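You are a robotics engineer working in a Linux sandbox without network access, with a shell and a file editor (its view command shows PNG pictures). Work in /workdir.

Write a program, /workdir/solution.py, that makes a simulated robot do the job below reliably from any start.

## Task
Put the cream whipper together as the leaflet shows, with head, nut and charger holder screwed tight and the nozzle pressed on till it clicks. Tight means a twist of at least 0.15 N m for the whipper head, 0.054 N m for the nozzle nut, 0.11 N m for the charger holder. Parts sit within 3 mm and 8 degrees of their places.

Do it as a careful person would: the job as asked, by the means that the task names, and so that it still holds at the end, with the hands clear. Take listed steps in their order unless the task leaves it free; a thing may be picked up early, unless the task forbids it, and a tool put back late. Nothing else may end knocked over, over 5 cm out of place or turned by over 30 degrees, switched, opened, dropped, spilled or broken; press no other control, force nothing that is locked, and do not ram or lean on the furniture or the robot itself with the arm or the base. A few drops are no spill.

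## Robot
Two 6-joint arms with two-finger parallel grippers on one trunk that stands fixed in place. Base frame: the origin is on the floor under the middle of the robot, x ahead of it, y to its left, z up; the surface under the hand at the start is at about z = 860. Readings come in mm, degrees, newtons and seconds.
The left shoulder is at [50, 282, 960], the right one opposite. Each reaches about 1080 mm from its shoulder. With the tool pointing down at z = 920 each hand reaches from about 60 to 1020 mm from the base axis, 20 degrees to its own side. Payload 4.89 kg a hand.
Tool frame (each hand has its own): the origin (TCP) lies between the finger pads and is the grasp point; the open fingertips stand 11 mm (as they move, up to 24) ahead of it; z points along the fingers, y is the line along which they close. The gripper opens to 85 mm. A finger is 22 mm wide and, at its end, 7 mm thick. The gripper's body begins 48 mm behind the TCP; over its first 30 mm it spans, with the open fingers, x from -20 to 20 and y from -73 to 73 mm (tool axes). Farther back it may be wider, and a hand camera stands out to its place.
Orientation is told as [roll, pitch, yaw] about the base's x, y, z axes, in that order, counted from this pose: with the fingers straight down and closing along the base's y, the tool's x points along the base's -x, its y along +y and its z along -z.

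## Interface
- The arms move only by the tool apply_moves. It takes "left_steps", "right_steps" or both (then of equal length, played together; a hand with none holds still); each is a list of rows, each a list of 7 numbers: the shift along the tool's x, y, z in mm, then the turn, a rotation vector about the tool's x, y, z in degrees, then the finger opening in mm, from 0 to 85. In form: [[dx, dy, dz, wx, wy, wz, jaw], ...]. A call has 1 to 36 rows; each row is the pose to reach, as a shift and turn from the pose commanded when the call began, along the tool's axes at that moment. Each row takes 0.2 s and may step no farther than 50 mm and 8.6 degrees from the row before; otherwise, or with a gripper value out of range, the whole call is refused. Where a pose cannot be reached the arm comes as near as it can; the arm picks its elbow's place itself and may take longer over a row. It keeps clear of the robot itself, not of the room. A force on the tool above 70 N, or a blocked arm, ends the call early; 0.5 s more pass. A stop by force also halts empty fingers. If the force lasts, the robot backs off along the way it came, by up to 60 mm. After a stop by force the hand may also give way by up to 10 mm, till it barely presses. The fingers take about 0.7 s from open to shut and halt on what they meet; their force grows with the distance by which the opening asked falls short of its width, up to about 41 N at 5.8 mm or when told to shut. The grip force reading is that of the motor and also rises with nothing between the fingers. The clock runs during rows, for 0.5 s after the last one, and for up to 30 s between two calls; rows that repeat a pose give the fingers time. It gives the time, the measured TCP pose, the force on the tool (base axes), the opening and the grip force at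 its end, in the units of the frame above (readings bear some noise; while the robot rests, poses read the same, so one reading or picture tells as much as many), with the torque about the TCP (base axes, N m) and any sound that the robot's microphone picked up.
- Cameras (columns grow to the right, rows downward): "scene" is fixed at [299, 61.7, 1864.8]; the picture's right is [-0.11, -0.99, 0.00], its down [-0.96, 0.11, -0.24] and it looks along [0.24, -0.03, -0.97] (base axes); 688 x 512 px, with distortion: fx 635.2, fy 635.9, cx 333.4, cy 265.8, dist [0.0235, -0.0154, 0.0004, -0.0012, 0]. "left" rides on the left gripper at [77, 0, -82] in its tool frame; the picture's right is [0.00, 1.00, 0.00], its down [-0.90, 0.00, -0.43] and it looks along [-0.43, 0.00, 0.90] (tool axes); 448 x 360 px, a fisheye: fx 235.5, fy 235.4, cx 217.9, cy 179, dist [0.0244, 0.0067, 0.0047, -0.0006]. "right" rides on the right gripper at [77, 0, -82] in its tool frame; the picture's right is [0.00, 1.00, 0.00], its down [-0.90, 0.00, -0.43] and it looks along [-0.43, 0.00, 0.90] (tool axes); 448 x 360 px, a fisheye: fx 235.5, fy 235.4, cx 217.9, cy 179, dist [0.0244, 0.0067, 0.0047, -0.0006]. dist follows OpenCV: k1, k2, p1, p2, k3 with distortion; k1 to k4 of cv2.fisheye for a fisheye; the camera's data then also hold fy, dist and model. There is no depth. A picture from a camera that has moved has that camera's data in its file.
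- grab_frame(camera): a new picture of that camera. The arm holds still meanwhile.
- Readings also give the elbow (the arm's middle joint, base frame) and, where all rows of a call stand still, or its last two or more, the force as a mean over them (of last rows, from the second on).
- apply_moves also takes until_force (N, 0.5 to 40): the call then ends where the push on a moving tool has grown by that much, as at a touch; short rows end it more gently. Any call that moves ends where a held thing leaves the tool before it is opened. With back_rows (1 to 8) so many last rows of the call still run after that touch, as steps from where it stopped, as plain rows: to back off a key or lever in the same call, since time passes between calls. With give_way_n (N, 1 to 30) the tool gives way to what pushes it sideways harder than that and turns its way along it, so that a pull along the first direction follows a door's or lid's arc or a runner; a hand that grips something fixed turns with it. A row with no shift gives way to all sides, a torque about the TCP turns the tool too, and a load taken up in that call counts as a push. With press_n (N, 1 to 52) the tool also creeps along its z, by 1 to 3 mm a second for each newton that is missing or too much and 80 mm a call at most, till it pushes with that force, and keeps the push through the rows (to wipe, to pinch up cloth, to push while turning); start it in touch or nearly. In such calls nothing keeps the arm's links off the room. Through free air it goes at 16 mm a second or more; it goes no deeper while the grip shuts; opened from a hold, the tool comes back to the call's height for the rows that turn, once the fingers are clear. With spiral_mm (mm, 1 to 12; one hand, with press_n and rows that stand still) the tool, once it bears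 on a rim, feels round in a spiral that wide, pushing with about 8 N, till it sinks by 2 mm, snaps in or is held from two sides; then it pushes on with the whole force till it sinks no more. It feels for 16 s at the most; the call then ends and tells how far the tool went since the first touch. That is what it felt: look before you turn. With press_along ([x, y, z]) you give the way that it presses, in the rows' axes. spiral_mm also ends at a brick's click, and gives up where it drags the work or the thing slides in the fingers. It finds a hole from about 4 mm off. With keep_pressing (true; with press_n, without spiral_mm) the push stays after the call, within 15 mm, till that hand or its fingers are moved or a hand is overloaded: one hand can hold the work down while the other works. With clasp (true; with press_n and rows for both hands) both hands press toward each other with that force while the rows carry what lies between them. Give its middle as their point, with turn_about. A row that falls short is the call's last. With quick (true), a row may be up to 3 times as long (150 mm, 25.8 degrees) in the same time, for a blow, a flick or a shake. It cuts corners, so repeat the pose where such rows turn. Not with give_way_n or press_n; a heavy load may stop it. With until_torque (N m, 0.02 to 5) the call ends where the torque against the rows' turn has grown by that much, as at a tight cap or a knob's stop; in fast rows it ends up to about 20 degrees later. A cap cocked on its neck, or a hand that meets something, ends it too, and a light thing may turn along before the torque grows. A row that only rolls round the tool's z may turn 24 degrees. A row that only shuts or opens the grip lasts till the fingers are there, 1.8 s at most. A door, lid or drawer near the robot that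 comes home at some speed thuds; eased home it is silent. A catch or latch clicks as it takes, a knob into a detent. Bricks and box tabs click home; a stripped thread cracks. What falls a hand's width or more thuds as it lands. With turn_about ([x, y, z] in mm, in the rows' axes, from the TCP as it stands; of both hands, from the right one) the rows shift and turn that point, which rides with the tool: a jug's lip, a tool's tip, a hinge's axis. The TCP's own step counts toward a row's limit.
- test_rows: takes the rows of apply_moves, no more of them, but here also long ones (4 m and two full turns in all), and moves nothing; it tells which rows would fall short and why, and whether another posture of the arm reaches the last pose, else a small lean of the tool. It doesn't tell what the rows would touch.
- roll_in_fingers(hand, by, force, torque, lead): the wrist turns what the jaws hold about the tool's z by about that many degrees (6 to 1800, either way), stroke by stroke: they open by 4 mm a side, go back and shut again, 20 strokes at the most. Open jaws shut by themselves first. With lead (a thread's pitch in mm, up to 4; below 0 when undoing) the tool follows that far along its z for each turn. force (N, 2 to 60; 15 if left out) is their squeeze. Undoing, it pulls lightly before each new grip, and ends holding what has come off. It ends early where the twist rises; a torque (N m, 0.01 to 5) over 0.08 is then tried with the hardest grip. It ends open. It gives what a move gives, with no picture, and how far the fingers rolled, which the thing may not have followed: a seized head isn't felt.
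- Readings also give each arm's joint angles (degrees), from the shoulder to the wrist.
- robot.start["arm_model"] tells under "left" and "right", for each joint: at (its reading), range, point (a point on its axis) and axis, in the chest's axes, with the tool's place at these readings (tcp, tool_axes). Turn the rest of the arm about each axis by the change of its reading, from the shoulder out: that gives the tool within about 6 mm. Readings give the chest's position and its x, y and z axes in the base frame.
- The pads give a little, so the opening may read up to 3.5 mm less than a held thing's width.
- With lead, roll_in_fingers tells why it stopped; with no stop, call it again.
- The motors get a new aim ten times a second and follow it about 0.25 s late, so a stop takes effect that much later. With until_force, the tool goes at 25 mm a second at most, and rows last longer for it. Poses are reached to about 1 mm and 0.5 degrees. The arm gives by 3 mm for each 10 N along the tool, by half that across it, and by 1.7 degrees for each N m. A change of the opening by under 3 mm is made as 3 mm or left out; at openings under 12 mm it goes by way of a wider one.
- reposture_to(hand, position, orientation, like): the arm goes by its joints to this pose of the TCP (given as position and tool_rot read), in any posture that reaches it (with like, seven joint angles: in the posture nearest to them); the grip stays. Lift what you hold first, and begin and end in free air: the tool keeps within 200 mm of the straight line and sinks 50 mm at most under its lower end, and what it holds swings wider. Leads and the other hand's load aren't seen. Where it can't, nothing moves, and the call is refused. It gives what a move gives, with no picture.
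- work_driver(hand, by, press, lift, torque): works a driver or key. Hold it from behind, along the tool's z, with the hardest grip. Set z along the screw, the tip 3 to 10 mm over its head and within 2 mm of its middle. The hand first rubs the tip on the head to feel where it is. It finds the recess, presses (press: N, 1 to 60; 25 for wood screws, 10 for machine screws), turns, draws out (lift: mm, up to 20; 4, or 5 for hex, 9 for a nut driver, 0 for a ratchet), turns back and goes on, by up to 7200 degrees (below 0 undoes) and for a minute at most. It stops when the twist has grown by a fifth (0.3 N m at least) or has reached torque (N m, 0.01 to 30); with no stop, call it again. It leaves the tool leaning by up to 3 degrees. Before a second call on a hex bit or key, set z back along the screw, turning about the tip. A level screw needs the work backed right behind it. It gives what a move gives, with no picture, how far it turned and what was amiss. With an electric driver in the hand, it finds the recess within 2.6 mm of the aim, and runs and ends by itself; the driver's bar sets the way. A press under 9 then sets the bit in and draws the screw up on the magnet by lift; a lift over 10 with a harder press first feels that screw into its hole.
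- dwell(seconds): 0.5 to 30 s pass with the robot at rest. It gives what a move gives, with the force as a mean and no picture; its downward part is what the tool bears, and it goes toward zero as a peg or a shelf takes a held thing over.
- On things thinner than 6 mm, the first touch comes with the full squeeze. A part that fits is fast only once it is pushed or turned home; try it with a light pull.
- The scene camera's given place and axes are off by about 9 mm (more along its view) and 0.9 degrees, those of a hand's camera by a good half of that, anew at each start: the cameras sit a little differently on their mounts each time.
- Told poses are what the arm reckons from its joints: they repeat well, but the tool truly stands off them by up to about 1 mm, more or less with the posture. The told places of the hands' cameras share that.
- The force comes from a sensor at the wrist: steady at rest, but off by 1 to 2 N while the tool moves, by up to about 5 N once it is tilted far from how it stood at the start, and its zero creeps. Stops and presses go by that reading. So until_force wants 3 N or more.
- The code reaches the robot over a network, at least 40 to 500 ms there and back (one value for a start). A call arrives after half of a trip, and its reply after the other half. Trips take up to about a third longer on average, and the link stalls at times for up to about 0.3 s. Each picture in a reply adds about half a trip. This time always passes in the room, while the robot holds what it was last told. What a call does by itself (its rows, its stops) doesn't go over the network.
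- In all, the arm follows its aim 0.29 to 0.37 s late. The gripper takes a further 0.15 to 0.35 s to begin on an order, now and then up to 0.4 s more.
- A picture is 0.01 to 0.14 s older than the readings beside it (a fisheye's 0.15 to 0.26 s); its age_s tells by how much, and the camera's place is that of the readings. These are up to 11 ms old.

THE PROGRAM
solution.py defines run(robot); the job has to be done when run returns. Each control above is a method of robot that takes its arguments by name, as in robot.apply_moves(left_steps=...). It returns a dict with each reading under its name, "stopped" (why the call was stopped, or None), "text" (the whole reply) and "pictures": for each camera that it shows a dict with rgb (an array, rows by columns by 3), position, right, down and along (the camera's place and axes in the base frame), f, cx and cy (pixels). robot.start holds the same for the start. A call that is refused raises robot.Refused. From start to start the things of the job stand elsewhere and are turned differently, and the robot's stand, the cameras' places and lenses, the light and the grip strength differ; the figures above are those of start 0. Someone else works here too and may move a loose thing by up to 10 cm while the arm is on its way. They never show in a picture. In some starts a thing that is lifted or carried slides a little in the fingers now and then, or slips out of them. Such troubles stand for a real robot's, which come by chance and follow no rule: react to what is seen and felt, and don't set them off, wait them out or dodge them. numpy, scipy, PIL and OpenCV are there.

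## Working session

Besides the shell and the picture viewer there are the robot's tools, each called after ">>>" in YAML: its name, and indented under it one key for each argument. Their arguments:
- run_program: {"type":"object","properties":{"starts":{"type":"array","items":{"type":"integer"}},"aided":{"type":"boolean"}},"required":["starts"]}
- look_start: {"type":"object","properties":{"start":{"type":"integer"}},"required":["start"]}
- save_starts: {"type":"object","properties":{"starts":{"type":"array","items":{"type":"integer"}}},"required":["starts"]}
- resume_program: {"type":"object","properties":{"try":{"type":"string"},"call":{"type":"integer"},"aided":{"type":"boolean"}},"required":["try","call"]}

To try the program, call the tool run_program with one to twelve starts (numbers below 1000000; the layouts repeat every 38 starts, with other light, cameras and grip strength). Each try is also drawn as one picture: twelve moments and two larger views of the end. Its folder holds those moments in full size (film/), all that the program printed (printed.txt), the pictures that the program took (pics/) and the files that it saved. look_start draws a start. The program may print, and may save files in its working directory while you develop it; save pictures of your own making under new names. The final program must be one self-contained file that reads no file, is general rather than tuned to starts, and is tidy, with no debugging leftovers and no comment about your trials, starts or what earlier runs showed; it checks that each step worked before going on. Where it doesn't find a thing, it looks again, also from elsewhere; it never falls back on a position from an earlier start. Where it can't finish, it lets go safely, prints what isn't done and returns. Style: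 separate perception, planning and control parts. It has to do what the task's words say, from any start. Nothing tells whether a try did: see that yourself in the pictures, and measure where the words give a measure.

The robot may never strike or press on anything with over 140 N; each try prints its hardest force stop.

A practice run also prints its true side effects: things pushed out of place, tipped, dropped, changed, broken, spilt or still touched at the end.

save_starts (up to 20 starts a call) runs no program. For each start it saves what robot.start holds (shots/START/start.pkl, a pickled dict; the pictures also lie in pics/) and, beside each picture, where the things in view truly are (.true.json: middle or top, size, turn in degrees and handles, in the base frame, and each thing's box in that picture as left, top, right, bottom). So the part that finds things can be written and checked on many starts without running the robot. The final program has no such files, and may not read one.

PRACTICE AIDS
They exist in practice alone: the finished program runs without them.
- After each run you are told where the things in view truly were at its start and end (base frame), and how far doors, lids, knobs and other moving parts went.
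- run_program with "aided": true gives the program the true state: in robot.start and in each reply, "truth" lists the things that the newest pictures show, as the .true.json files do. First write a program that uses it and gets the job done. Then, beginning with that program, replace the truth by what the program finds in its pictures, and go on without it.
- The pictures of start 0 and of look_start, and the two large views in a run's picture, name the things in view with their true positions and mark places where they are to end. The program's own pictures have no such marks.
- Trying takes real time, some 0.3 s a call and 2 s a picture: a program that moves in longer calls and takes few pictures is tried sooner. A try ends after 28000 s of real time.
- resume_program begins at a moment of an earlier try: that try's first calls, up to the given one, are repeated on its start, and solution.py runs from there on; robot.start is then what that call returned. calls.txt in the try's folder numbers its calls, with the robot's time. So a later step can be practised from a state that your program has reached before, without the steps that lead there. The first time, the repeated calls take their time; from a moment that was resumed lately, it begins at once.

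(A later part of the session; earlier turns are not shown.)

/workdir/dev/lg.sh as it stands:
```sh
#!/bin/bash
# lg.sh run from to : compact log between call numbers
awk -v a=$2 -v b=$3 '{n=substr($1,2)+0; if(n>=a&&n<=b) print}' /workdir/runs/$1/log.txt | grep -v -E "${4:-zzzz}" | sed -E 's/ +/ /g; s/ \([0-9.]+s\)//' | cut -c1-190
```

```bash
cd /workdir && cat src/c_find.py
```

```text
FAINTLY_SEEN, SEEN, CLEARLY_SEEN = 0.2, 0.3, 0.45


def ramp(values, low, high):
    return np.clip((values - low) / (high - low), 0, 1)


def tints(rgb):
    """How warm, how lime and how light each pixel is, on a log scale."""
    red, green, blue = cv2.split(np.log(cv2.GaussianBlur(rgb.astype(np.float32), (0, 0), 0.8) + 12))
    return cv2.merge([red - blue, 2 * green - red - blue, (red + green + blue) / 3])


def contrasts(rgb, size=61):
    """By how much the tints of small patches exceed those of their surroundings."""
    own, bars = tints(rgb), [np.ones(shape, np.uint8) for shape in ((size, 1), (1, size))]
    above, below = (np.minimum(*(cv2.morphologyEx(own, kind, bar) for bar in bars))
                    for kind in (cv2.MORPH_TOPHAT, cv2.MORPH_BLACKHAT))
    return np.clip(own - tints(cv2.medianBlur(np.ascontiguousarray(rgb, np.uint8), size)), -below, above)


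def colour_maps(rgb):
    """For each colour, how much each pixel looks like it and unlike the wood, from 0 to 1.

    Small parts take on the tint of the light and of the wood, so any contrast with their surroundings counts too.
    """
    (warm, lime, light), (warmer, _, lighter) = cv2.split(tints(rgb)), cv2.split(contrasts(rgb))
    wood = (warm > 0.12) & (lime > 0) & (light > np.median(light)) | (light == light.max())
    pale = 1 - warm / max(np.median(warm[wood]), 0.12)
    lime, light = lime - np.median(lime[wood]), light - np.median(light[wood])
    white = ramp(pale, 0.1, 0.85) * ramp(light, -0.5, 0.0) * ramp(-lime, -0.02, 0.07)
    steel = ramp(pale, 0.0, 0.7) * ramp(light, -1.2, -0.6) * ramp(-lime, -0.02, 0.07)
    whiter = ramp(-warmer, 0.02, 0.14) * ramp(lighter, -0.5, -0.1)
    unlike = ramp(np.hypot(1.5 * warmer, lighter), 0.08, 0.3)
    return {"red": ramp(-lime, 0.15, 0.45), "gold": ramp(lime, 0.06, 0.22),
            "black": ramp(pale, -0.3, 0.3) * ramp(-light, 0.4, 0.9),
            "white": white, "small white": np.max([white, 0.6 * whiter, 0.25 * unlike], axis=0),
            "steel": steel, "small steel": unlike * (1 + steel) / 2}


def edge_field(tones):
    """Each pixel's edge direction as a doubled angle, about 1 long where the edge is clear."""
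    dx, dy = (cv2.Sobel(tones, cv2.CV_32F, *order, scale=1 / 8) for order in ((1, 0), (0, 1)))
    xx, yy, xy = (dx * dx).sum(axis=2), (dy * dy).sum(axis=2), (dx * dy).sum(axis=2)
    return cv2.merge([xx - yy, 2 * xy]) / (xx + yy + 36)[..., None]


def sample(image, pixels):
    return cv2.remap(image, pixels.astype(np.float32), None, cv2.INTER_LINEAR, borderMode=cv2.BORDER_REPLICATE)


def halo(pixels, width=3.0, count=32):
    """Pixels round the hull of the given ones, and for each the nearest given one."""
    hull = cv2.convexHull(pixels.astype(np.float32))[:, 0]
    hull = np.vstack([hull, hull[:1]])
    way = np.concatenate([[0], np.cumsum(np.linalg.norm(np.diff(hull, axis=0), axis=1))])
    ring = np.column_stack([np.interp(np.linspace(0, way[-1], count, endpoint=False), way, c) for c in hull.T])
    out = unit(np.roll(ring, -1, axis=0) - np.roll(ring, 1, axis=0))[:, ::-1] * [1, -1]
    return ring + width * out, np.linalg.norm(ring[:, None] - pixels, axis=2).argmin(axis=1)


def evidence(view, thing, shifts, others):
    """How well the thing, moved by each shift, agrees with the view, and how much the view counts."""
    points, pixels, normals = view.outline(thing, others)
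    face = thing.face[view.sees(thing.face, others)]
    if len(points) < 10 or len(face) < 12:
        return 0.0, 0.0

    def moved(points, pixels):
        rates = np.stack([view.project(points + axis) - view.project(points) for axis in (X, Y, Z)])
        return pixels + np.tensordot(shifts, rates, 1)

    doubled = np.column_stack([normals[:, 0] ** 2 - normals[:, 1] ** 2, 2 * normals[:, 0] * normals[:, 1]])
    lines = (sample(view.edge_field, moved(points, pixels)) * doubled).sum(axis=2).mean(axis=1)
    weight = (len(face) / len(thing.shape.face)) ** 2 / view.pixel_size(thing.middle) ** 2
    if thing.shape.colour == "wood":
        return lines, weight
    colour, (around, nearest) = view.colours[thing.shape.colour], halo(pixels)
    inside = sample(colour, moved(face, view.project(face))).mean(axis=1)
    outside = sample(colour, moved(points[nearest], around)).mean(axis=1)
    return 0.65 * lines + 0.35 * (inside - outside) / (1.2 - outside), weight


def match(views, things, reach, others=(), plane=(X, Y)):
    """Slides each guess over a plane; returns (score, thing) for each, the best first."""
    step = max(0.7, 1.4 * min(view.pixel_size(things[0].middle) for view in views))
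    ticks = step * np.arange(-np.ceil(reach / step), np.ceil(reach / step) + 1)
    shifts = np.array(list(itertools.product(ticks, repeat=len(plane)))) @ np.array(plane)
    results = []
    for thing in things:
        found = [evidence(view, thing, shifts, others) for view in views]
        scores = sum(score * weight for score, weight in found) / (sum(weight for _, weight in found) + 0.1)
        results.append((float(np.max(scores)), thing.shifted(shifts[np.argmax(scores)])))
    return sorted(results, key=lambda result: -result[0])


def colour_spots(views, guesses, grid, others, count):
    """(score, place) where on a level grid the colour of a part, guessed at the origin, shows best."""
    cell = np.linalg.norm(grid[0, 1] - grid[0, 0])
    face = np.vstack([guess.face for guess in guesses])
    points, total, weights = grid + Z * face[:, 2].mean(), 0.0, 0.0
    for view in views:
        pixels = view.project(points)
        weight = sample(view.free_pixels(others), pixels) * view.in_picture(pixels)
        weight *= (view.focal[0] / np.linalg.norm(points - view.camera.p, axis=2)) ** 2
        total += weight * np.log(sample(view.colours[guesses[0].shape.colour], pixels) + 0.1)
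        weights += weight
    shown = np.exp((total + 0.05 * np.log(0.1)) / (weights + 0.05)).astype(np.float32) - 0.1
    radii = np.hypot(face[:, 0], face[:, 1]) / cell
    size = 2 * int(max(radii.max(), guesses[0].shape.radius / cell)) + 5
    offsets = np.mgrid[-size:size + 1, -size:size + 1]
    rings = np.hypot(*offsets)
    kernel = (np.exp(-(rings[..., None] - radii) ** 2) / (radii + 1)).sum(axis=2)
    strokes = [(np.abs(np.tensordot(heading(angle)[:2], offsets, 1)) < 0.6) & (rings < 0.7 * size)
               for angle in range(0, 180, 15)]
    ground = np.max([cv2.morphologyEx(shown, cv2.MORPH_OPEN, stroke.astype(np.uint8)) for stroke in strokes], axis=0)
    score = cv2.filter2D((shown - ground) / (1.2 - ground), -1, kernel / kernel.sum())
    peaks = (score == cv2.dilate(score, np.ones((size // 2,) * 2, np.uint8))) & (score > 0.02)
    return sorted(zip(score[peaks], grid[peaks]), key=lambda spot: -spot[0])[:count]


def level_grid(frame, half, step=2.5):
    a, b = (np.arange(-h, h + 1, step) for h in half)
    return frame.to_world(np.stack(np.meshgrid(a, b, [0.0]), axis=-1)[:, :, 0])


def find_board(views):
    """The board's pose, told by the gasket on its post and by the board's edges, or None."""
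    grid = level_grid(Pose([520, 0, BOARD_TOP + POST.height]), (320, 560))
    results = [(0.9, None)]
    for view in views:
        for _, spot in colour_spots([view], [Thing(GASKET, Pose())], grid, (), 3):
            score, gasket = match([view], [Thing(GASKET, Pose(spot))], 8)[0]
            if score > SEEN:
                boards = [Thing(BOARD, upright(gasket.pose.at_height(BOARD_TOP).p, yaw) @ Pose(-POST_AT))
                          for yaw in np.arange(-30, 30.1, 0.75)]
                lines, board = match(views, boards, 8)[0]
                results.append((score + 2 * lines, board.pose))
    return best_of(results)[1]


def attitudes(shape):
    """Lists of guesses at the origin, one list for each way in which the part can rest, the likeliest first."""
    standing = [Thing(shape, upright([0, 0, 0], yaw)) for yaw in range(0, 360, 15 if shape.name == "head" else 360)]
    yield standing
    if shape is GASKET:
        yield [standing[0].shifted(Z * POST.height)]
    if shape.name in ROLLING:
        yield [lying(shape, np.zeros(3), azimuth) for azimuth in range(0, 360, 12)]
    if shape.name in FLAT_TOPPED:
        yield [Thing(shape, along(Z * shape.skin[:, 2].max(), -Z))]


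def polish(views, thing, others):
    """(score, thing) of the best fit of a thing that is known to within about 2 mm."""
    if thing.shape is HEAD and not thing.standing:
        thing = match(views, [thing.spun(angle) for angle in range(0, 360, 10)], 0, others)[0][1]
    freedoms = [slide(X, 4), slide(Y, 4), slide(Z, 0.3)] + [swing(Z, 8)] * thing.has_heading
    (fit,), _, _ = refine(views, [thing], freedoms, others, spans=(3, 2, 1.5, 1.5))
    return match(views, [fit], 0, others)[0][0], Thing(thing.shape, fit.pose.at_height(thing.pose.p[2]))


def best_of(results):
    return max(results, key=lambda result: result[0], default=(0.0, None))


def track(views, thing, others, reach):
    """(score, thing) for a thing that may have shifted a little since it was last seen."""
    angles = (-16, -8, 0, 8, 16) if thing.has_heading else (0,)
    guesses = [Thing(thing.shape, thing.pose.turned(Z * angle, thing.middle)) for angle in angles]
    return polish(views, match(views, guesses, reach, others)[0][1], others)


def recognise(views, guesses, spot, floors, others):
    """(score, thing) for the best of the guesses, set down near a spot on one of the floors."""
    placed = [guess.shifted([*spot[:2], floor]) for guess in guesses for floor in floors]
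    ranked = match(views, placed, max(9, 0.3 * guesses[0].shape.height * (not guesses[0].standing)), others)
    turned_round = [result for result in ranked if result[1].pose.axis @ ranked[0][1].pose.axis < -0.9]
    return best_of(polish(views, thing, others) for _, thing in ranked[:2] + turned_round[:1])


def search(views, ways, scene, others, height=None):
    """(score, thing) for a part resting in one of these ways anywhere on and round the board, or at that height.

    The leaflet's drawings are left out, and places where a close look has found nothing rank lower.
    """
    grid = level_grid((scene.board @ Pose([-20, 0, 0])).at_height(height or BOARD_TOP), (175, 450))
    results = []
    for guesses in ways:
        found = [(shown, spot) for shown, spot in colour_spots(views, guesses, grid, others, 12)
                 if scene.board.to_local(spot)[0] < BOARD_HALF[0] + 12][:4]
        for shown, spot in found:
            if shown > 0.3 * found[0][0]:
                score, thing = recognise(views, guesses, spot, [height] if height else scene.floors(spot), others)
                results.append((score + 0.3 * shown, thing))

    def rank(result):
        score, thing = result
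        return score - 0.1 * sum(lead.shape is thing.shape and flat_distance(lead.middle, thing.middle) < 20
                                 for lead in scene.false_leads)

    return max(results, key=rank, default=(0.0, None))


def find_fixtures(views, scene):
    """The post, told by the gasket while that lies on it, and the wooden ring."""
    post, ring = scene.fixtures
    gasket = scene.parts.get("gasket", post)
    if flat_distance(gasket.pose.p, post.pose.p) < 25:
        post = Thing(POST, gasket.pose.at_height(BOARD_TOP))
    score, seen = track(views, ring, scene.others("ring"), 18)
    return [post, seen if score > SEEN else ring]


def find_bottle(views, scene):
    """(score, thing) for the bare bottle anywhere on the board; it has no colour of its own, only its outline."""
    guesses = [Thing(BOTTLE, upright(spot)) for spot in level_grid(scene.board, (100, 380), 40).reshape(-1, 3)]
    return best_of(track(views, guess, [], 6) for _, guess in match(views, guesses, 20)[:3])


def find_whipper(views, scene):
    """(score, thing) for the part that marks the whipper, wherever that now stands.

    Where that part shows poorly, it counts in its favour if the parts on it show where they belong.
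    """
    landmark, covers = scene.landmark, scene.on_landmark

    def covers_at(pose):
        return [cover.seen_from(landmark.pose).carried_by(pose) for cover in covers]

    def look_near(pose, reach):
        score, seen = track(views, Thing(landmark.shape, pose), covers_at(pose), reach)
        support = match(views, covers_at(seen.pose), 1.5)[0][0] if covers and score < CLEARLY_SEEN else 0
        return score + 0.3 * support, seen

    near = look_near(landmark.pose, 6)
    if near[0] >= CLEARLY_SEEN:
        return near
    if landmark.shape is BOTTLE:
        _, lead = find_bottle(views, scene)
    else:
        _, lead = search(views, [next(attitudes(joined(landmark, covers)))], scene, [], landmark.pose.p[2])
    far = best_of(look_near(thing.pose, 6) for thing in (lead, look_near(landmark.pose, 30)[1]) if thing is not None)
    return far if far[0] > max(near[0], SEEN) + 0.05 else near


def gauge(views, thing, others, rise):
    """(score, thing) for a part near its seat that may sit too high, off centre or askew."""
    guesses = [thing.shifted(Z * height) for height in np.arange(0, rise, 1.5)]
    freedoms = [slide(X, 3), slide(Y, 3), slide(Z, 3), swing(X, 2), swing(Y, 2)]
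    fits = [refine(views, [guess], freedoms + [swing(Z, 8)] * (thing.shape is HEAD), others)[0][0]
            for _, guess in match(views, guesses, 3, others)[:2]]
    return match(views, fits, 0, others)[0]


def find_held_ring(view, load):
    """The gasket in the tool's frame: as it was taken, unless the view shows that it has slid or drooped."""
    ring, (sideways, closing, _) = load.carried_by(view.tool), view.tool.R.T
    pinch = ring.middle + closing * GRIPS["gasket"].off_centre
    guesses = [Thing(GASKET, ring.pose.turned(sideways * droop, pinch).turned(closing * twist, pinch))
               for droop in range(-80, 1, 8) for twist in range(-32, 33, 8)]
    freedoms = [slide(X, 3), slide(Y, 3), swing(X, 3), swing(Y, 3)]
    fits = [refine([view], [guess], freedoms)[0][0] for _, guess in match([view], guesses, 12)[:3]]
    score, seen = match([view], fits, 0)[0]
    slid = np.linalg.norm(seen.middle - ring.middle) > 1.5 or seen.pose.axis @ ring.pose.axis < np.cos(np.radians(6))
    return seen.seen_from(view.tool) if slid and score > SEEN else load


def find_newest(views, scene):
    """The part fitted last as the views show it, or None if they rather show the whipper without it."""
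    *earlier, previous, newest = (scene.parts[name] for name in scene.fitted)
    name = newest.shape.name
    around = [thing for thing in earlier + [previous] if thing.shape.name not in COVERED_BY.get(name, ())]
    score, seen = gauge(views, newest, around, min(SEATS[name].entry, 14))
    stacked = flat_distance(newest.pose.p, previous.pose.p) < 10
    return seen if score > max(SEEN, track(views, previous, earlier, 3)[0] - 0.08 if stacked else 0) else None


def calibrate(views, bottle):
    """Finds how a hand's camera truly sits from views of the bottle's mouth all round.

    Returns that mount, the bottle, and the share of the mouth's outline that lies on edges.
    """
    mouth = Thing(MOUTH, bottle.pose.shifted(Z * BOTTLE.height))
    fits = [[match([view], [mouth.shifted(unit(view.camera.p - mouth.middle) * nearer)], 26)[0] for view in views]
            for nearer in range(-24, 25, 4)]
    best = max(fits, key=lambda fit: sum(score for score, _ in fit))
    seen = [view.camera.to_local(thing.pose.p) for view, (_, thing) in zip(views, best)]

    def misses(values):
        for view in views:
            view.set_mount(values[:6])
        true = mouth.pose.p + [*values[6:], 0]
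        return np.concatenate([view.camera.to_local(true) - point for view, point in zip(views, seen)]
                              + [values[:6] / MOUNT_DOUBT / 2])

    values = least_squares(misses, np.zeros(8), loss="soft_l1").x
    (mouth,), (share,), mount = refine(views, [mouth.shifted([*values[6:], 0])], [slide(X, 5), slide(Y, 5)],
                                       spans=(3, 2, 2, 1.5, 1.5), mount=values[:6])
    return mount, Thing(BOTTLE, mouth.pose.at_height(BOARD_TOP)), share


def adjust_mount(views, mount, scene):
    """Refines a mount, its lean above all, on the round parts that show sharp edges."""
    things = [Thing(MOUTH, scene.parts["bottle"].pose.shifted(Z * BOTTLE.height))]
    things += [scene.parts[name] for name in ("gasket", "tube") if name in scene.parts]
    others = [scene.parts[name] for name in ("head", "holder", "charger") if name in scene.parts]
    return refine(views, things, [slide(X, 5), slide(Y, 5)], others, mount=mount)[2]
```

```bash
cd /workdir && cat src/g_job.py
```

```text
class Cell:
    """Both arms at the table: gets them about and keeps the scene up to date by looking."""

    STATIONS = (330, 200, 65)

    def __init__(self, robot):
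        self.link = Link(robot)
        self.arms = [Arm(self.link, "left"), Arm(self.link, "right")]
        self.scene, self.steadying = None, None

    def park(self, arm):
        place = parking(arm)
        if np.linalg.norm(arm.aim.p - place.p) > 20:
            arm.move(*([place] if self.scene is None else route(arm, self.scene, place)))

    def go(self, arm, goal):
        for other in self.arms:
            if other is not arm and self.steadying is None:
                self.park(other)
        arm.move(*route(arm, self.scene, goal), stride=45 if arm.load is None else 28)

    def other(self, arm):
        return self.arms[arm is self.arms[0]]

    def carry(self, arm, goal):
        """Brings a held part low across the board, then up and over the whipper."""
        for pose in (plan_ascent(arm, self.scene, goal), goal):
            if pose is not None:
                self.go(arm, pose)

    def preshape(self, arm, opening):
        """Sets the empty jaws, higher up if they would meet something here."""
        if abs(arm.opening - opening) > 2:
            pose = headroom(arm, self.scene, opening)
            if pose.p[2] > arm.aim.p[2]:
                arm.move(pose)
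            arm.set_jaw(opening)

    def steady(self, plan):
        """Holds the bottle from the side."""
        arm = plan.arm
        self.preshape(arm, 85)
        self.go(arm, plan.release)
        self.steadying, self.scene.steadying_arm = plan, [arm_skin(arm, plan.grasp, 2 * BOTTLE.radius)]
        if arm.feel(plan.release, plan.grasp.p - plan.release.p, force=8, pace=5):
            raise Setback("the fingers met something on the way to the bottle")
        if abs(arm.set_jaw(0) - 2 * BOTTLE.radius) > 4:
            raise Setback("the jaws did not close on the bottle")

    def release_bottle(self):
        plan = self.steadying
        if plan is not None:
            with contextlib.suppress(Setback):
                self.park(self.other(plan.arm))
            self.steadying, self.scene.steadying_arm = None, []
            plan.arm.set_jaw(85)
            plan.arm.move(plan.release, stride=15)

    def views_from(self, arm, poses):
        views = []
        for pose in poses:
            self.go(arm, pose)
            views.append(arm.view())
        return views

    def find_table(self):
        """Finds the board from where the hands are, else from other places high above the table."""
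        for x, y in [(None, None), (480, 260), (380, 300), (600, 220)]:
            if x is not None:
                for arm in self.arms:
                    arm.move(tool_pose([x, arm.side * y, 1210]))
            board = find_board([arm.view() for arm in self.arms])
            if board is not None:
                self.scene = Scene(board)
                return
        raise Impasse("the board with the gasket on its post is not to be seen")

    def sweep(self, arm, across=-25):
        """Views of the arm's own half of the board."""
        board, height = self.scene.board, self.scene.top + 65 - BOARD_TOP
        poses = [tool_pose(board.to_world([across, arm.side * y, height]), board.yaw) for y in self.STATIONS]
        return self.views_from(arm, [pose for pose in poses if arm.reaches(pose)])

    def set_up(self):
        """Finds the bottle, learns how both cameras sit from it, and finds the parts."""
        scene = self.scene
        for across in (-25, 15, -60):
            views = {arm: self.sweep(arm, across) for arm in self.arms}
            score, bottle = best_of(find_bottle(views[arm], scene) for arm in self.arms)
            if score > SEEN and all(self.learn_mount(arm, bottle, views[arm]) for arm in self.arms[::-1]):
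                break
        else:
            raise Impasse("the bottle is not to be seen")
        every_view = [view for arm in self.arms for view in views[arm]]
        self.update(every_view)
        for arm in self.arms:
            arm.mount = adjust_mount(views[arm], arm.mount, scene)
        scene.fixtures = find_fixtures(every_view, scene)

    def learn_mount(self, arm, bottle, views):
        """Calibrates a camera over the bottle and adds the views taken for it; False if no bottle is there."""
        bottle = self.scene.parts.get("bottle", bottle)
        above = bottle.pose.p + Z * (BOTTLE.height + 40)
        angles = arm.kinematics.solve(tool_pose(above))
        if angles is None:
            return False
        close = self.views_from(arm, [tool_pose(above, yaw - arm.side * angles[5]) for yaw in (-120, 0, 120)])
        mount, bottle, share = calibrate(close, bottle)
        if share < 0.55:
            self.scene.parts.pop("bottle", None)
            return False
        arm.mount, self.scene.parts["bottle"] = mount, bottle
        views += close
        for view in views:
            view.set_mount(mount)
        return True

    def update(self, views):
        """Brings the scene in line with views of the whole board; returns how well each loose part shows."""
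        scene, scores = self.scene, {}
        score, landmark = find_whipper(views, scene)
        if score > SEEN:
            scene.move_whipper(landmark)
        known = scene.fixtures + [scene.parts[name] for name in scene.fitted]
        for name, shape in PARTS.items():
            if name not in scene.fitted:
                scores[name], thing = search(views, attitudes(shape), scene, known)
                scene.parts.pop(name, None)
                if scores[name] > SEEN:
                    scene.parts[name] = thing
                    known.append(thing)
        return scores

    def survey(self, across):
        return self.update([view for arm in self.arms for view in self.sweep(arm, across)])

    def look_at_part(self, arm, name):
        """Measures a loose part close up."""
        scene, thing = self.scene, self.scene.parts[name]
        views = self.views_from(arm, viewpoints(arm, scene, thing, 2 if thing.standing else 3))
        score, seen = best_of(recognise(views, guesses, thing.middle, scene.floors(thing.middle), scene.others(name))
                              for guesses in attitudes(thing.shape))
        if score < SEEN:
            scene.false_leads.append(thing)
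            raise Lost(f"the {name} is no longer where it was")
        scene.parts[name] = seen

    def look_at_whipper(self, arm):
        """Measures the whipper close up; returns the views."""
        scene = self.scene
        for _ in range(3):
            before = scene.landmark
            views = self.views_from(arm, viewpoints(arm, scene, before, 2))
            score, seen = find_whipper(views, scene)
            if score < SEEN:
                break
            scene.move_whipper(seen)
            if flat_distance(seen.pose.p, before.pose.p) < 12:
                return views
        raise Lost("the whipper is no longer where it was")

    def whipper_has_moved(self, arm, view):
        """Whether one view past the held part shows the whipper off its place."""
        landmark, covers = self.scene.landmark, self.scene.on_landmark + [arm.load.carried_by(arm.pose)]
        if view.sees(landmark.face, covers).mean() < 0.4:
            return False
        score, seen = track([view], landmark, covers, 5)
        return score < SEEN or flat_distance(seen.pose.p, landmark.pose.p) > 2.5


class Job:
    """Fits the parts one by one, checks each, and tries again where a step goes wrong."""

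    TRIES = 12
    MOST_SLIDE = 7.0

    def __init__(self, cell):
        self.cell, self.scene, self.arm = cell, cell.scene, cell.arms[0]
        self.on_seat, self.way_back = False, None

    def bring_in(self):
        """Takes parts that lie at the board's very edge further in, before a jolt rolls them off."""
        for name in at_the_edge(self.scene):
            try:
                self.handle(name)
            except Setback as setback:
                print(f"{name}: {setback}")
            self.free_hands()

    def fit(self, name, on_seat=False):
        self.on_seat, lost = on_seat, False
        for attempt in range(self.TRIES):
            try:
                if lost or not (self.on_seat or name in self.scene.parts):
                    doubtful = self.cell.survey((-60, -25, 15)[attempt % 3]).get(name, 0) < CLEARLY_SEEN
                    self.on_seat = self.on_seat or (doubtful and attempt % 2 == 1)
                if not self.on_seat and name in self.scene.parts:
                    if attempt:
                        self.check_part_beneath()
                    self.fetch(name)
                    self.insert(name)
                    self.secure(name)
                elif name == "gasket" and (lost or on_seat):
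                    self.square_up()
                self.finish(name)
                return
            except Setback as setback:
                print(f"{name}: {setback}")
                lost = isinstance(setback, Lost) or (attempt > 1 and not self.on_seat)
                self.free_hands()
        raise Impasse(f"the {name} could not be fitted")

    def check_part_beneath(self):
        """Sees to it that the part fitted last, if it only lies in its seat, has not been knocked out of it."""
        if self.scene.fitted[-1] in LAID_IN:
            self.fit(self.scene.fitted[-1], on_seat=True)
            self.on_seat = False

    def fetch(self, name):
        if not any(self.handle(name) for _ in range(5)):
            raise Setback(f"the {name} does not come to stand")

    def handle(self, name):
        """Takes a loose part; True if it is now held ready for its seat, False if it was set down again."""
        cell, plan = self.cell, plan_handling(self.cell.arms, self.scene, name)
        arm = self.arm = plan.arm
        cell.preshape(arm, 70)
        if plan.release is None:
            cell.look_at_whipper(arm)
        cell.look_at_part(arm, name)
        plan = plan_handling([arm], self.scene, name)
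        try:
            self.hover(name, plan.grasp)
            self.check_still_there(name)
            self.take(name, plan.grasp)
        except Blocked:
            arm.missed_grasps = arm.missed_grasps[-2:] + [plan.grasp]
            raise
        self.way_back, arm.missed_grasps = plan.grasp, []
        self.withdraw(20)
        if plan.release is not None:
            self.set_down(plan.release)
        return plan.release is None

    def hover(self, name, grasp):
        """Brings the open fingers to just above a part."""
        thing = self.scene.parts[name]
        opening, top = grip_on(thing.seen_from(grasp)).opening, thing.top
        self.cell.preshape(self.arm, opening)
        self.cell.go(self.arm, grasp.shifted(way_up(grasp) * (top + 14 - grasp.to_world(Z * fingertip(opening))[2])))

    def check_still_there(self, name):
        views, thing, others = [self.arm.view()], self.scene.parts[name], self.scene.others(name)
        score, seen = track(views, thing, others, 6)
        if score < FAINTLY_SEEN:
            raise Lost(f"the {name} is not under the fingers")
        if np.linalg.norm(seen.middle - thing.middle) > 3.5 and score > polish(views, thing, others)[0] + 0.12:
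            self.scene.parts[name] = seen
            raise Setback(f"the {name} has shifted")

    def descend(self, grasp):
        arm, up = self.arm, way_up(grasp)
        drop = up * ((arm.aim.p - grasp.p) @ up)
        if arm.feel(grasp.shifted(drop), -drop, force=6, pace=4) or np.linalg.norm(arm.pose.p - grasp.p) > 4:
            arm.aim = arm.pose
            raise Blocked("the fingers did not get all the way down")

    def take(self, name, grasp):
        """Closes the jaws on a part from just above; returns the torque sensor's zero."""
        arm, grip, zero = self.arm, grip_on(self.scene.parts[name].seen_from(grasp)), self.arm.twist
        self.descend(grasp)
        zero = (zero + arm.twist) / 2
        if abs(arm.set_jaw(0) - grip.width) > grip.slack:
            raise Setback(f"the jaws did not close on the {name} as they should")
        load = self.scene.remove(name).seen_from(arm.pose)
        between_pads = load.pose.to_world(Z * load.pose.to_local(Z * 16)[2])
        arm.load = load.shifted(-Y * (between_pads[1] + grip.off_centre))
        return zero

    def let_go(self, opening=None):
        """Opens the jaws and enters the part in the scene where it was held."""
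        arm, load = self.arm, self.arm.load
        self.scene.parts[load.shape.name], arm.load, self.way_back = load.carried_by(arm.pose), None, None
        arm.ease()
        arm.set_jaw(opening or grip_on(load).opening)

    def withdraw(self, height):
        arm = self.arm
        arm.follow([arm.aim.shifted(way_up(arm.aim) * height * share) for share in (0.1, 0.3, 0.6, 1)])

    def set_down(self, release):
        arm, name = self.arm, self.arm.load.shape.name
        self.cell.go(arm, release.shifted(Z * 20))
        arm.feel(release.shifted(Z * 12), -Z * 40)
        self.let_go()
        self.withdraw(self.scene.parts[name].top - BOARD_TOP + 15)

    def insert(self, name):
        """Carries the held part to its seat and lowers it until it bears."""
        cell, arm, seat = self.cell, self.arm, SEATS[name]
        seated = plan_insertion(arm, self.scene)
        cell.carry(arm, seated.shifted(Z * (seat.entry + CARRY_GAP)))
        self.on_seat, view, as_taken = True, arm.view(), arm.load
        if name == "gasket":
            arm.load = find_held_ring(view, arm.load)
        moved = cell.whipper_has_moved(arm, view)
        if moved:
            cell.look_at_whipper(arm)
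        if moved or arm.load is not as_taken:
            seated = plan_insertion(arm, self.scene)
            cell.go(arm, seated.shifted(Z * (seat.entry + CARRY_GAP)))
        if name == "gasket":
            arm.feel(seated.shifted(Z * (seat.entry + 8)), -Z * 8)
        else:
            self.find_hole(name, seated.shifted(Z * seat.touch))
        self.way_back = None

    def land(self, bearing_pose, rise):
        """Lowers the held part from that far above a pose; returns how much higher it came to bear."""
        arm, start = self.arm, bearing_pose.shifted(Z * rise)
        if arm.aim.p[2] < start.p[2]:
            arm.follow([arm.aim.at_height(start.p[2]), start])
        if not arm.feel(start, -Z * (rise + 5)) or arm.pose.p[2] < bearing_pose.p[2] - 3:
            raise Setback(f"the {arm.load.shape.name} did not meet its seat")
        return arm.pose.p[2] - bearing_pose.p[2]

    def find_hole(self, name, bearing_pose):
        """Sets the held part on its seat.

        Where it lands too high it is on a rim or has slid in the fingers: landings close by tell which.
        """
        seat = SEATS[name]
        step = min(0.6 * (seat.rim - seat.touch), self.MOST_SLIDE)
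        places = [bearing_pose] + [bearing_pose.shifted(radius * heading(angle))
                                   for radius, count in ((1.2, 6), (2.4, 9)) for angle in range(0, 360, 360 // count)]
        heights = []
        for place in places:
            heights.append(self.land(place, heights[-1] + 5.5 if heights else seat.entry - seat.touch + 9))
            if min(heights) < np.clip(max(heights) - step, step, self.MOST_SLIDE):
                break
        if min(heights) > self.MOST_SLIDE:
            raise Setback(f"the {name} does not go onto its seat")
        if min(heights) < heights[-1]:
            low = [place.p for place, height in zip(places, heights) if height < min(heights) + step / 2]
            if self.land(Pose(np.mean(low, axis=0), bearing_pose.R), heights[-1] + 3) > min(heights) + step:
                raise Setback(f"the {name} does not go onto its seat")

    def secure(self, name):
        """Sends the held part home from where it bears on its seat, and lets it go."""
        if name in THREADS:
            self.run_down(name)
        else:
            if name == "nozzle":
                self.push_till_click((28, 36, 43))
            self.let_go(16 if name == "gasket" else None)
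        self.withdraw(30)
        if name == "gasket":
            self.square_up()

    def run_down(self, name):
        """Screws the held part down, stroke by stroke, till it is snug.

        A thread beside the bottle's axis would swing the bottle about, so that is held once the thread has taken.
        """
        thread, home = THREADS[name], self.scene.home(name).pose.p
        gap = min(self.arm.load.carried_by(self.arm.pose).pose.p[2] - home[2], SEATS[name].touch)
        for count in itertools.count():
            arm, stroke = self.arm, self.arm.stroke(self.arm.angles)
            snug = arm.press(arm.rolled(stroke - 2, 12), self.push if count else thread.press, until_torque=thread.snug)
            gap -= thread.pitch * (stroke - arm.stroke(arm.angles)) / 360
            self.let_go()
            self.scene.seat(name, max(gap, 0))
            self.withdraw(thread.lift)
            if snug or gap < -2:
                return
            if count or SEATS[name].base == "bottle":
                grasp = plan_regrip(arm, self.scene, name).grasp
                arm.roll_toward(grasp)
                self.take(name, grasp)
            else:
                self.withdraw(30)
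                self.take_with_help(name, FULL_STROKE)

    @property
    def push(self):
        """The push on a part that is screwed; unless the bottle is held, that has to keep it from turning."""
        return 14 if self.cell.steadying is None else 5

    def take_with_help(self, name, stroke):
        """Grips a part on the whipper, with the other hand on the bottle if there is room; returns the twist's zero."""
        cell = self.cell
        plan = None if cell.steadying else plan_steadying(cell.arms, self.scene, name)
        if plan is not None:
            self.arm = cell.other(plan.arm)
            cell.steady(plan)
            cell.preshape(self.arm, 70)
            cell.look_at_whipper(self.arm)
        grasp = plan_regrip(self.arm, self.scene, name, stroke).grasp
        self.hover(name, grasp)
        return self.take(name, grasp)

    def push_till_click(self, forces):
        for force in forces:
            self.arm.press([self.arm.aim] * 6, force)
            if "snap" in self.cell.link.readings["text"]:
                return

    def square_up(self):
        """Centres the gasket and the tube on the bottle's neck by two pinches across each other."""
        arm, width = self.arm, 2 * MOUTH.radius
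        neck = self.scene.parts["bottle"].pose.p + Z * (BOTTLE.height - 6)
        first, second = plan_fingering(arm, self.scene, "gasket", neck, width, (0, -90))
        self.cell.preshape(arm, 70)
        self.cell.go(arm, first.shifted(Z * 28))
        self.descend(first)
        for pose in (first, second):
            arm.roll_toward(pose)
            arm.set_jaw(width - 3)
            arm.set_jaw(width + 14)
        self.withdraw(30)

    def touch_top(self, name):
        """Feels with shut fingertips how much too high a part sits on its seat; None if it isn't there."""
        arm, top = self.arm, self.scene.home(name).pose.p + Z * PARTS[name].height
        (pose,), rise = plan_fingering(arm, self.scene, name, top, 0), SEATS[name].entry + 5
        self.cell.preshape(arm, 0)
        self.cell.go(arm, pose.shifted(Z * rise))
        return arm.pose.p[2] - pose.p[2] if arm.feel(pose.shifted(Z * rise), -Z * (rise + 5)) else None

    def inspect(self, name):
        """The part as it sits on the whipper, or None if it isn't there."""
        scene = self.scene
        scene.seat(name)
        self.cell.preshape(self.arm, 70)
        try:
            views = self.cell.look_at_whipper(self.arm)
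        except Lost:
            if scene.landmark.shape.name == name:
                return None
            raise
        if name == "nut":
            high = self.touch_top(name)
            self.withdraw(20)
            return None if high is None else scene.parts[name].shifted(Z * high)
        return find_newest(views, scene)

    def finish(self, name):
        """Checks that a part sits as it should, and makes it tight if it is screwed."""
        self.on_seat = True
        scene, seen = self.scene, self.inspect(name)
        if seen is None:
            self.on_seat = False
            scene.remove(name)
            raise Lost(f"the {name} is not on the whipper")
        if np.linalg.norm(seen.middle - scene.home(name).middle) > 2.6 or seen.pose.axis[2] < np.cos(np.radians(6)):
            scene.parts[name] = seen
            self.mend(name)
            raise Setback(f"the {name} did not sit right")
        if name in THREADS and not self.tighten(name):
            self.mend(name)
            raise Setback(f"the {name} did not come tight")

    def mend(self, name):
        """Works on a part that sits too high, askew or loose."""
        if name == "gasket":
            self.square_up()
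        elif name == "nozzle":
            if self.touch_top(name) is not None:
                self.push_till_click((40, 52))
                self.arm.ease()
        elif name in THREADS:
            self.take_with_help(name, LAST_STROKE)
            back = self.arm.rolled(self.arm.stroke(self.arm.angles) - 330, 12)
            self.arm.press(back, self.push, until_torque=THREADS[name].tight)
            self.secure(name)
        else:
            grasp = plan_regrip(self.arm, self.scene, name, LAST_STROKE).grasp
            self.hover(name, grasp)
            self.take(name, grasp)
            self.withdraw(SEATS[name].entry + 10)
            self.insert(name)
            self.secure(name)

    def tighten(self, name):
        """Twists a snug part on in small steps; True if it came tight."""
        thread, zero, twists = THREADS[name], self.take_with_help(name, LAST_STROKE), [0.0]
        while twists[-1] < thread.tight and len(twists) < LAST_STROKE / 2:
            self.arm.press(self.arm.rolled(2, 2), self.push)
            twists.append(self.arm.twist - zero)
        self.let_go()
        self.scene.seat(name)
        self.free_hands()
        return twists[-1] >= thread.tight or sorted(twists)[-4] >= thread.enough

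    def free_hands(self):
        """Puts back what the hand holds, or leaves it on its seat, and draws the hands away."""
        arm = self.arm
        if arm.load is not None and self.way_back is not None:
            self.on_seat = False
            with contextlib.suppress(Setback):
                self.withdraw(SEATS[arm.load.shape.name].entry + 10)
                self.set_down(self.way_back)
        with contextlib.suppress(Setback):
            if arm.load is not None:
                arm.feel(arm.aim, Z * (TABLE_TOP - arm.load.carried_by(arm.aim).bottom), pace=2)
                self.let_go()
            elif arm.jaw < arm.opening - 2:
                arm.set_jaw(arm.opening + 12)
            self.withdraw(45)
            self.cell.release_bottle()


def run(robot):
    cell, to_do = Cell(robot), list(SEATS)
    try:
        cell.find_table()
        cell.set_up()
        job = Job(cell)
        job.bring_in()
        while to_do:
            job.fit(to_do[0])
            to_do.pop(0)
        print("The whipper is put together.")
    except (Setback, Impasse) as reason:
        print(f"Stopped: {reason}. Not fitted: {', '.join(to_do)}.")
    for arm in cell.arms:
        with contextlib.suppress(Setback):
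            cell.park(arm)
```

```bash
cd /workdir && cat src/f_arm.py; dev/lg.sh 041_start165 62 80 'zzzz' | cut -c1-260
```

```text
# ======================================================================================
# Control
# ======================================================================================

class Link:
    """The robot and its newest readings."""

    def __init__(self, robot):
        self.robot, self.readings = robot, dict(robot.start)

    def call(self, control, **arguments):
        try:
            reply = getattr(self.robot, control)(**arguments)
        except self.robot.Refused as refusal:
            raise Setback(f"{control} was refused: {refusal}") from refusal
        self.readings.update(reply)
        return reply


class Arm:
    """Moves, grips and takes pictures with one arm."""

    MAX_ROWS = 36
    GIVE = 0.48

    def __init__(self, link, name):
        self.link, self.name, self.side = link, name, 1 if name == "left" else -1
        chest = Pose(link.readings["chest position"], np.transpose(link.readings["chest axes"]))
        self.kinematics = Kinematics(link.readings["arm_model"][name], chest)
        self.jaw, self.aim = 85.0, self.pose
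        self.mount, self.load, self.twin = np.zeros(6), None, parked_twin(self)
        self.missed_grasps = []

    def reading(self, what):
        return np.array(self.link.readings[f"{self.name}_{what}"], float)

    @property
    def pose(self):
        return Pose(self.reading("position"),
                    Rotation.from_euler("xyz", self.reading("tool_rot"), degrees=True).as_matrix() @ TOOL_DOWN)

    @property
    def angles(self):
        return self.reading("joint angles")[Kinematics.JOINTS]

    @property
    def opening(self):
        return float(self.reading("grip_width"))

    @property
    def twist(self):
        return float(self.reading("ft_torque")[2])

    def reaches(self, pose):
        return self.kinematics.solve(pose) is not None

    def stroke(self, angles):
        """How far the wrist can still turn clockwise from these joint angles."""
        return 169.0 + self.side * angles[5]

    def follow(self, poses, rest=1, **options):
        """Plays tool poses as rows; returns why they were stopped, or None."""
        count = self.MAX_ROWS - rest
        for first in range(0, len(poses), count):
            batch, base = poses[first:first + count], self.aim.inverse()
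            rows = [[*map(float, step.p), *map(float, turn_vector(step.R)), self.jaw]
                    for step in (base @ pose for pose in batch + batch[-1:] * rest)]
            stopped = self.link.call("apply_moves", **{f"{self.name}_steps": rows}, **options)["stopped"]
            self.aim = self.pose if stopped else batch[-1]
            self.check_load(stopped)
            if stopped:
                return stopped
        return None

    def check_load(self, stopped):
        """Raises a setback if the jaws have lost what they held."""
        if self.load is None:
            return
        if self.opening < grip_on(self.load).width - 7:
            name, self.load = self.load.shape.name, None
            raise Setback(f"the {name} has slipped out")
        if stopped and "left the tool" in stopped:
            self.follow([self.aim], rest=3)

    def move(self, *goals, stride=45.0, twist=8.0):
        """Goes through free air, straight from goal to goal."""
        poses, start, angles = [], self.aim, self.angles
        for goal in goals:
            leg = self.kinematics.path(start, angles, goal, stride, twist)
            if leg is None:
                raise Blocked(f"the {self.name} arm can't reach there")
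            poses, start, angles = poses + leg, goal, self.kinematics.solve(goal)
        stopped = self.follow(poses)
        for _ in range(3):
            miss = goals[-1].inverse() @ self.pose
            off, askew = np.linalg.norm(miss.p), np.linalg.norm(turn_vector(miss.R))
            if not stopped and off < 1.3 and askew < 0.8:
                self.aim = self.aim @ Pose(0.3 * miss.p, turn(0.3 * turn_vector(miss.R)))
                break
            self.aim = self.pose
            if stopped or off > 10 or askew > 5:
                raise Blocked(f"the {self.name} arm was held up")
            stopped = self.follow([goals[-1]])

    def rolled(self, angle, pace):
        """Poses that roll the tool clockwise about its own axis."""
        count = max(1, int(np.ceil(abs(angle) / pace)))
        return [self.aim.spun(angle * k / count) for k in range(1, count + 1)]

    def roll_toward(self, goal):
        angle = self.stroke(self.angles) - self.stroke(self.kinematics.solve(goal))
        if self.follow(self.rolled(angle, 23)):
            raise Blocked(f"the {self.name} wrist was held up")

    def set_jaw(self, opening):
        self.jaw = float(np.clip(opening, 0, 85))
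        self.follow([self.aim], rest=0)
        return self.opening

    def feel(self, start, step, force=3.0, pace=1.2):
        """Creeps from a pose by a step in the base frame; True if it ended at a touch."""
        count = max(1, int(np.ceil(np.linalg.norm(step) / pace)))
        return bool(self.follow([start.shifted(step * k / count) for k in range(1, count + 1)], until_force=force))

    def press(self, poses, force, **options):
        """Plays rows while pushing along the tool; the push stays until the hand is eased."""
        stopped = self.follow(poses, press_n=force, **options)
        if not stopped:
            self.aim = self.aim.at_height(self.pose.p[2] - self.GIVE * self.reading("ft_force")[2])
        return stopped

    def ease(self):
        self.follow([self.aim.at_height(self.pose.p[2])])

    def view(self):
        picture = self.link.call("grab_frame", camera=self.name)["pictures"][self.name]
        return View(picture, self.mount, self.pose, self.opening)

[65 164] recognise [63, 65] 0.07 gasket [471.1 290.1 872. ] yaw0 tilt0.0 | true d[ 6.1 -5.9] z[890.0, 894.0] tilt0
[65 164] recognise [63, 65] 0.87 gasket [465.1 295.8 890. ] yaw0 tilt0.0 | true d[ 0.1 -0.2] z[890.0, 894.0] tilt0
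[65 164] plan_handling gasket left merit 3.3 [465.1 312.6 915. ] yaw-0 ax[ 0. 0. -1.] -> None
[66 167] mv l 1 [464.7, 294.8, 928.8] 60.1 F [-0.4, -0.2, 0.5] Tz 0.01 w 20.0 
[68 170] track [68] 0.80 gasket [464.9 295.7 890. ] yaw0 tilt0.0 | true d[-0.1 -0.3] z[890.0, 894.0] tilt0
[69 173] mv l 6 until_for=6 [465.3, 312.6, 915.6] 0.1 F [-0.2, -0.2, 0.0] Tz 0.0 w 20.0 
[70 174] mv l 1 [465.2, 312.8, 917.4] 0.1 F [-1.7, -1.0, 2.8] Tz -0.01 w 0.0 stopped in row 1 (left hand): the force on th
[70 174] !! in handle the jaws did not close on the gasket as they should
[70 174] > free_hands
[71 175] mv l 5 [465.2, 312.6, 934.1] 0.1 F [0.0, 0.0, -0.2] Tz -0.01 w 0.0 stopped in row 3 (left hand): the held thing 
[71 175] > fit tube
[71 175] > finish tube
[72 177] mv l 1 [465.2, 312.6, 934.3] 0.1 F [-0.1, 0.1, -0.7] Tz -0.01 w 70.5 
[76 187] find_whipper [74, 76] 0.60 tube [547.3 15.6 965. ] yaw-15 tilt0.0 | true d[ 0.3 -0.4] z[965.0, 1017.0] tilt0
[76 187] gauge [74, 76] 0.65 tube [548. 15.2 964.7] yaw-15 tilt1.0 | true d[ 0.6 -0.6] z[965.0, 1017.0] tilt0
[76 187] track [74, 76] 0.42 bottle [547.4 15.7 872. ] yaw-0 tilt0.0 | true d[-0.6 -0.3] z[872.0, 1007.0] tilt0
[76 187] > handle gasket
[76 187] plan_handling gasket left merit 3.3 [465.1 312.6 915. ] yaw-0 ax[ 0. 0. -1.] -> None
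[80 194] find_whipper [78, 80] 0.61 tube [547.2 15.5 965. ] yaw-15 tilt0.0 | true d[ 0.2 -0.5] z[965.0, 1017.0] tilt0
```

```bash
cd /workdir && cat dev/lg.sh; cat dev/log.py | head -80; ls runs | tail -30; sed -n 66,74p runs/041_start165/calls.txt | cut -c1-700; grep -n "force on" runs/041_start165/printed.txt | cut -c1-500
```

```text
#!/bin/bash
# lg.sh run from to : compact log between call numbers
awk -v a=$2 -v b=$3 '{n=substr($1,2)+0; if(n>=a&&n<=b) print}' /workdir/runs/$1/log.txt | grep -v -E "${4:-zzzz}" | sed -E 's/ +/ /g; s/ \([0-9.]+s\)//' | cut -c1-190

import time as _time, traceback as _tb
_LOG=open('log.txt','w'); _S={'link':None,'T':{},'n':0,'views':[],'cell':None}
def _l(*a):
    c=_S['link'].readings['clock'] if _S['link'] else 0
    print(f"[{_S['n']} {c:.0f}]",*a,file=_LOG,flush=True)
def _th(t):
    if t is None: return 'None'
    s=f"{t.shape.name} {np.round(t.pose.p,1)} "+(f"yaw{t.pose.yaw:.0f} tilt{np.degrees(np.arccos(min(1,t.pose.axis[2]))):.1f}" if t.standing else f"az{bearing(t.pose.axis):.0f}")
    g=_S['T'].get(NAMES.get(t.shape.name))
    if g:
        c=t.middle+(t.pose.R[:,1]*8 if t.shape is HEAD else 0)
        s+=f" | true d{np.round(c[:2]-g['centre'][:2],1)} z{g['foot_top_z']} tilt{g['tilt']}"
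    return s
_call=Link.call
def _c(self,control,**kw):
    _S['link']=self; _S['n']+=1
    r=_call(self,control,**kw)
    for t in r.get('truth') or []:
        if t['name'] in NAMES.values():
            o=_S['T'].get(t['name'])
            if o and np.linalg.norm(np.subtract(o['centre'],t['centre']))>2.5 and not any(a.load is not None and NAMES[a.load.shape.name]==t['name'] for a in _S['cell'].arms): _l('   TRUTH',t['name'],o['centre'],'->',t['centre'],'tilt',t['tilt'])
            _S['T'][t['name']]=t
    extra=[x[:140] for x in r['text'].split('\n') if x.startswith('heard')]
    if control=='apply_moves':
        h='left' if 'left_steps' in kw else 'right'; o={k:v for k,v in kw.items() if not k.endswith('steps')}
        if o or r['stopped'] or extra or len(kw[h+'_steps'])==1: _l('  mv',h[0],len(kw[h+'_steps']),*[f'{k[:9]}={v}' for k,v in o.items()],r[h+'_position'],r[h+'_tool_rot'][2],'F',r[h+'_ft_force'],'Tz',r[h+'_ft_torque'][2],'w',r[h+'_grip_width'],(r['stopped'] or '')[:45],*extra)
    return r
Link.call=_c
_view=Arm.view
def _v(self):
    v=_view(self); v.n=_S['n']
    _S['views'].append(dict(n=v.n,arm=self.name,tool=(v.tool.p,v.tool.R),opening=self.opening,mount=self.mount,load=self.load and (self.load.shape.name,self.load.pose.p,self.load.pose.R),truth=dict(_S['T']),
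        parts={k:(t.pose.p,t.pose.R) for k,t in _S['cell'].scene.parts.items()} if _S['cell'].scene else {},fitted=list(_S['cell'].scene.fitted) if _S['cell'].scene else [],board=_S['cell'].scene and (_S['cell'].scene.board.p,_S['cell'].scene.board.R)))
    return v
Arm.view=_v
_depth=[0]
def _wrap(name,fmt):
    f=globals()[name]
    def g(*a,**k):
        _depth[0]+=1; t0=_time.process_time()
        try: r=f(*a,**k)
        finally: _depth[0]-=1
        if _depth[0]==0: _l(name,fmt(r,*a),f'({_time.process_time()-t0:.1f}s)')
        return r
    globals()[name]=g
_st=lambda r,vs,*a:f"{[v.n for v in vs] if len(vs)<4 else len(vs)} {r[0]:.2f} {_th(r[1])}"
for _n in('search','recognise','track','find_whipper','gauge'): _wrap(_n,_st)
_wrap('calibrate',lambda r,*a:f"{r[0]} {r[2]:.2f} {_th(r[1])}"); _wrap('adjust_mount',lambda r,*a:r); _wrap('find_board',lambda r,*a:r and (r.p,r.yaw))
_ps=lambda p:p and f"{np.round(p.p,1)} yaw{bearing(-p.R[:,0]):.0f} ax{np.round(p.axis,2)}"
_wrap('plan_handling',lambda r,*a:f"{a[2]} {r.arm.name} merit {r.merit:.1f} {_ps(r.grasp)} -> {_ps(r.release)}")
for _n in('plan_insertion','plan_ascent'): _wrap(_n,lambda r,*a:_ps(r))
for _n in('plan_steadying','plan_regrip'): _wrap(_n,lambda r,*a:r and f'{r.arm.name} {r.merit:.1f} {_ps(r.grasp)}')
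def _meth(cls,name):
    f=getattr(cls,name)
    def g(self,*a,**k):
        if name!='land': _l('>',name,*[x for x in a if isinstance(x,str)])
        try:
            r=f(self,*a,**k)
            if isinstance(r,float): _l('  =',name,round(r,1))
            return r
        except Setback as e: _l('!! in',name,e); raise
    setattr(cls,name,g)
for _n in('fit','bring_in','handle','set_down','insert','secure','tighten','finish','mend','square_up','touch_top','free_hands','land'): _meth(Job,_n)
for _n in('survey','steady'): _meth(Cell,_n)
_ci=Cell.__init__
def _cinit(self,robot): _S['cell']=self; _ci(self,robot)
Cell.__init__=_cinit
_run=run
def run(robot):
    try: _run(robot)
    except Exception: _l(_tb.format_exc()); print(_tb.format_exc()[-600:])
    finally:
        pickle.dump(_S['views'],open('views.pkl','wb')); sc=_S['cell'].scene
        print('END',_S['n'],_S['link'].readings['clock'],sc and sc.fitted[-1]); _l('END',sc and sc.fitted)
039_start130
039_start131
039_start132
039_start133
039_start152
039_start153
040_start127
040_start154
040_start155
040_start156
040_start157
040_start158
040_start159
040_start160
040_start161
040_start162
040_start163
040_start164
041_start165
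041_start166
041_start167
041_start168
041_start169
041_start170
041_start171
041_start190
041_start191
041_start192
041_start193
041_start198
66 167.1 s apply_moves
67 170.0 s apply_moves
68 170.4 s grab_frame
69 172.7 s apply_moves
70 174.2 s apply_moves
71 175.4 s apply_moves
72 177.3 s apply_moves
73 182.1 s apply_moves
74 182.3 s grab_frame
```

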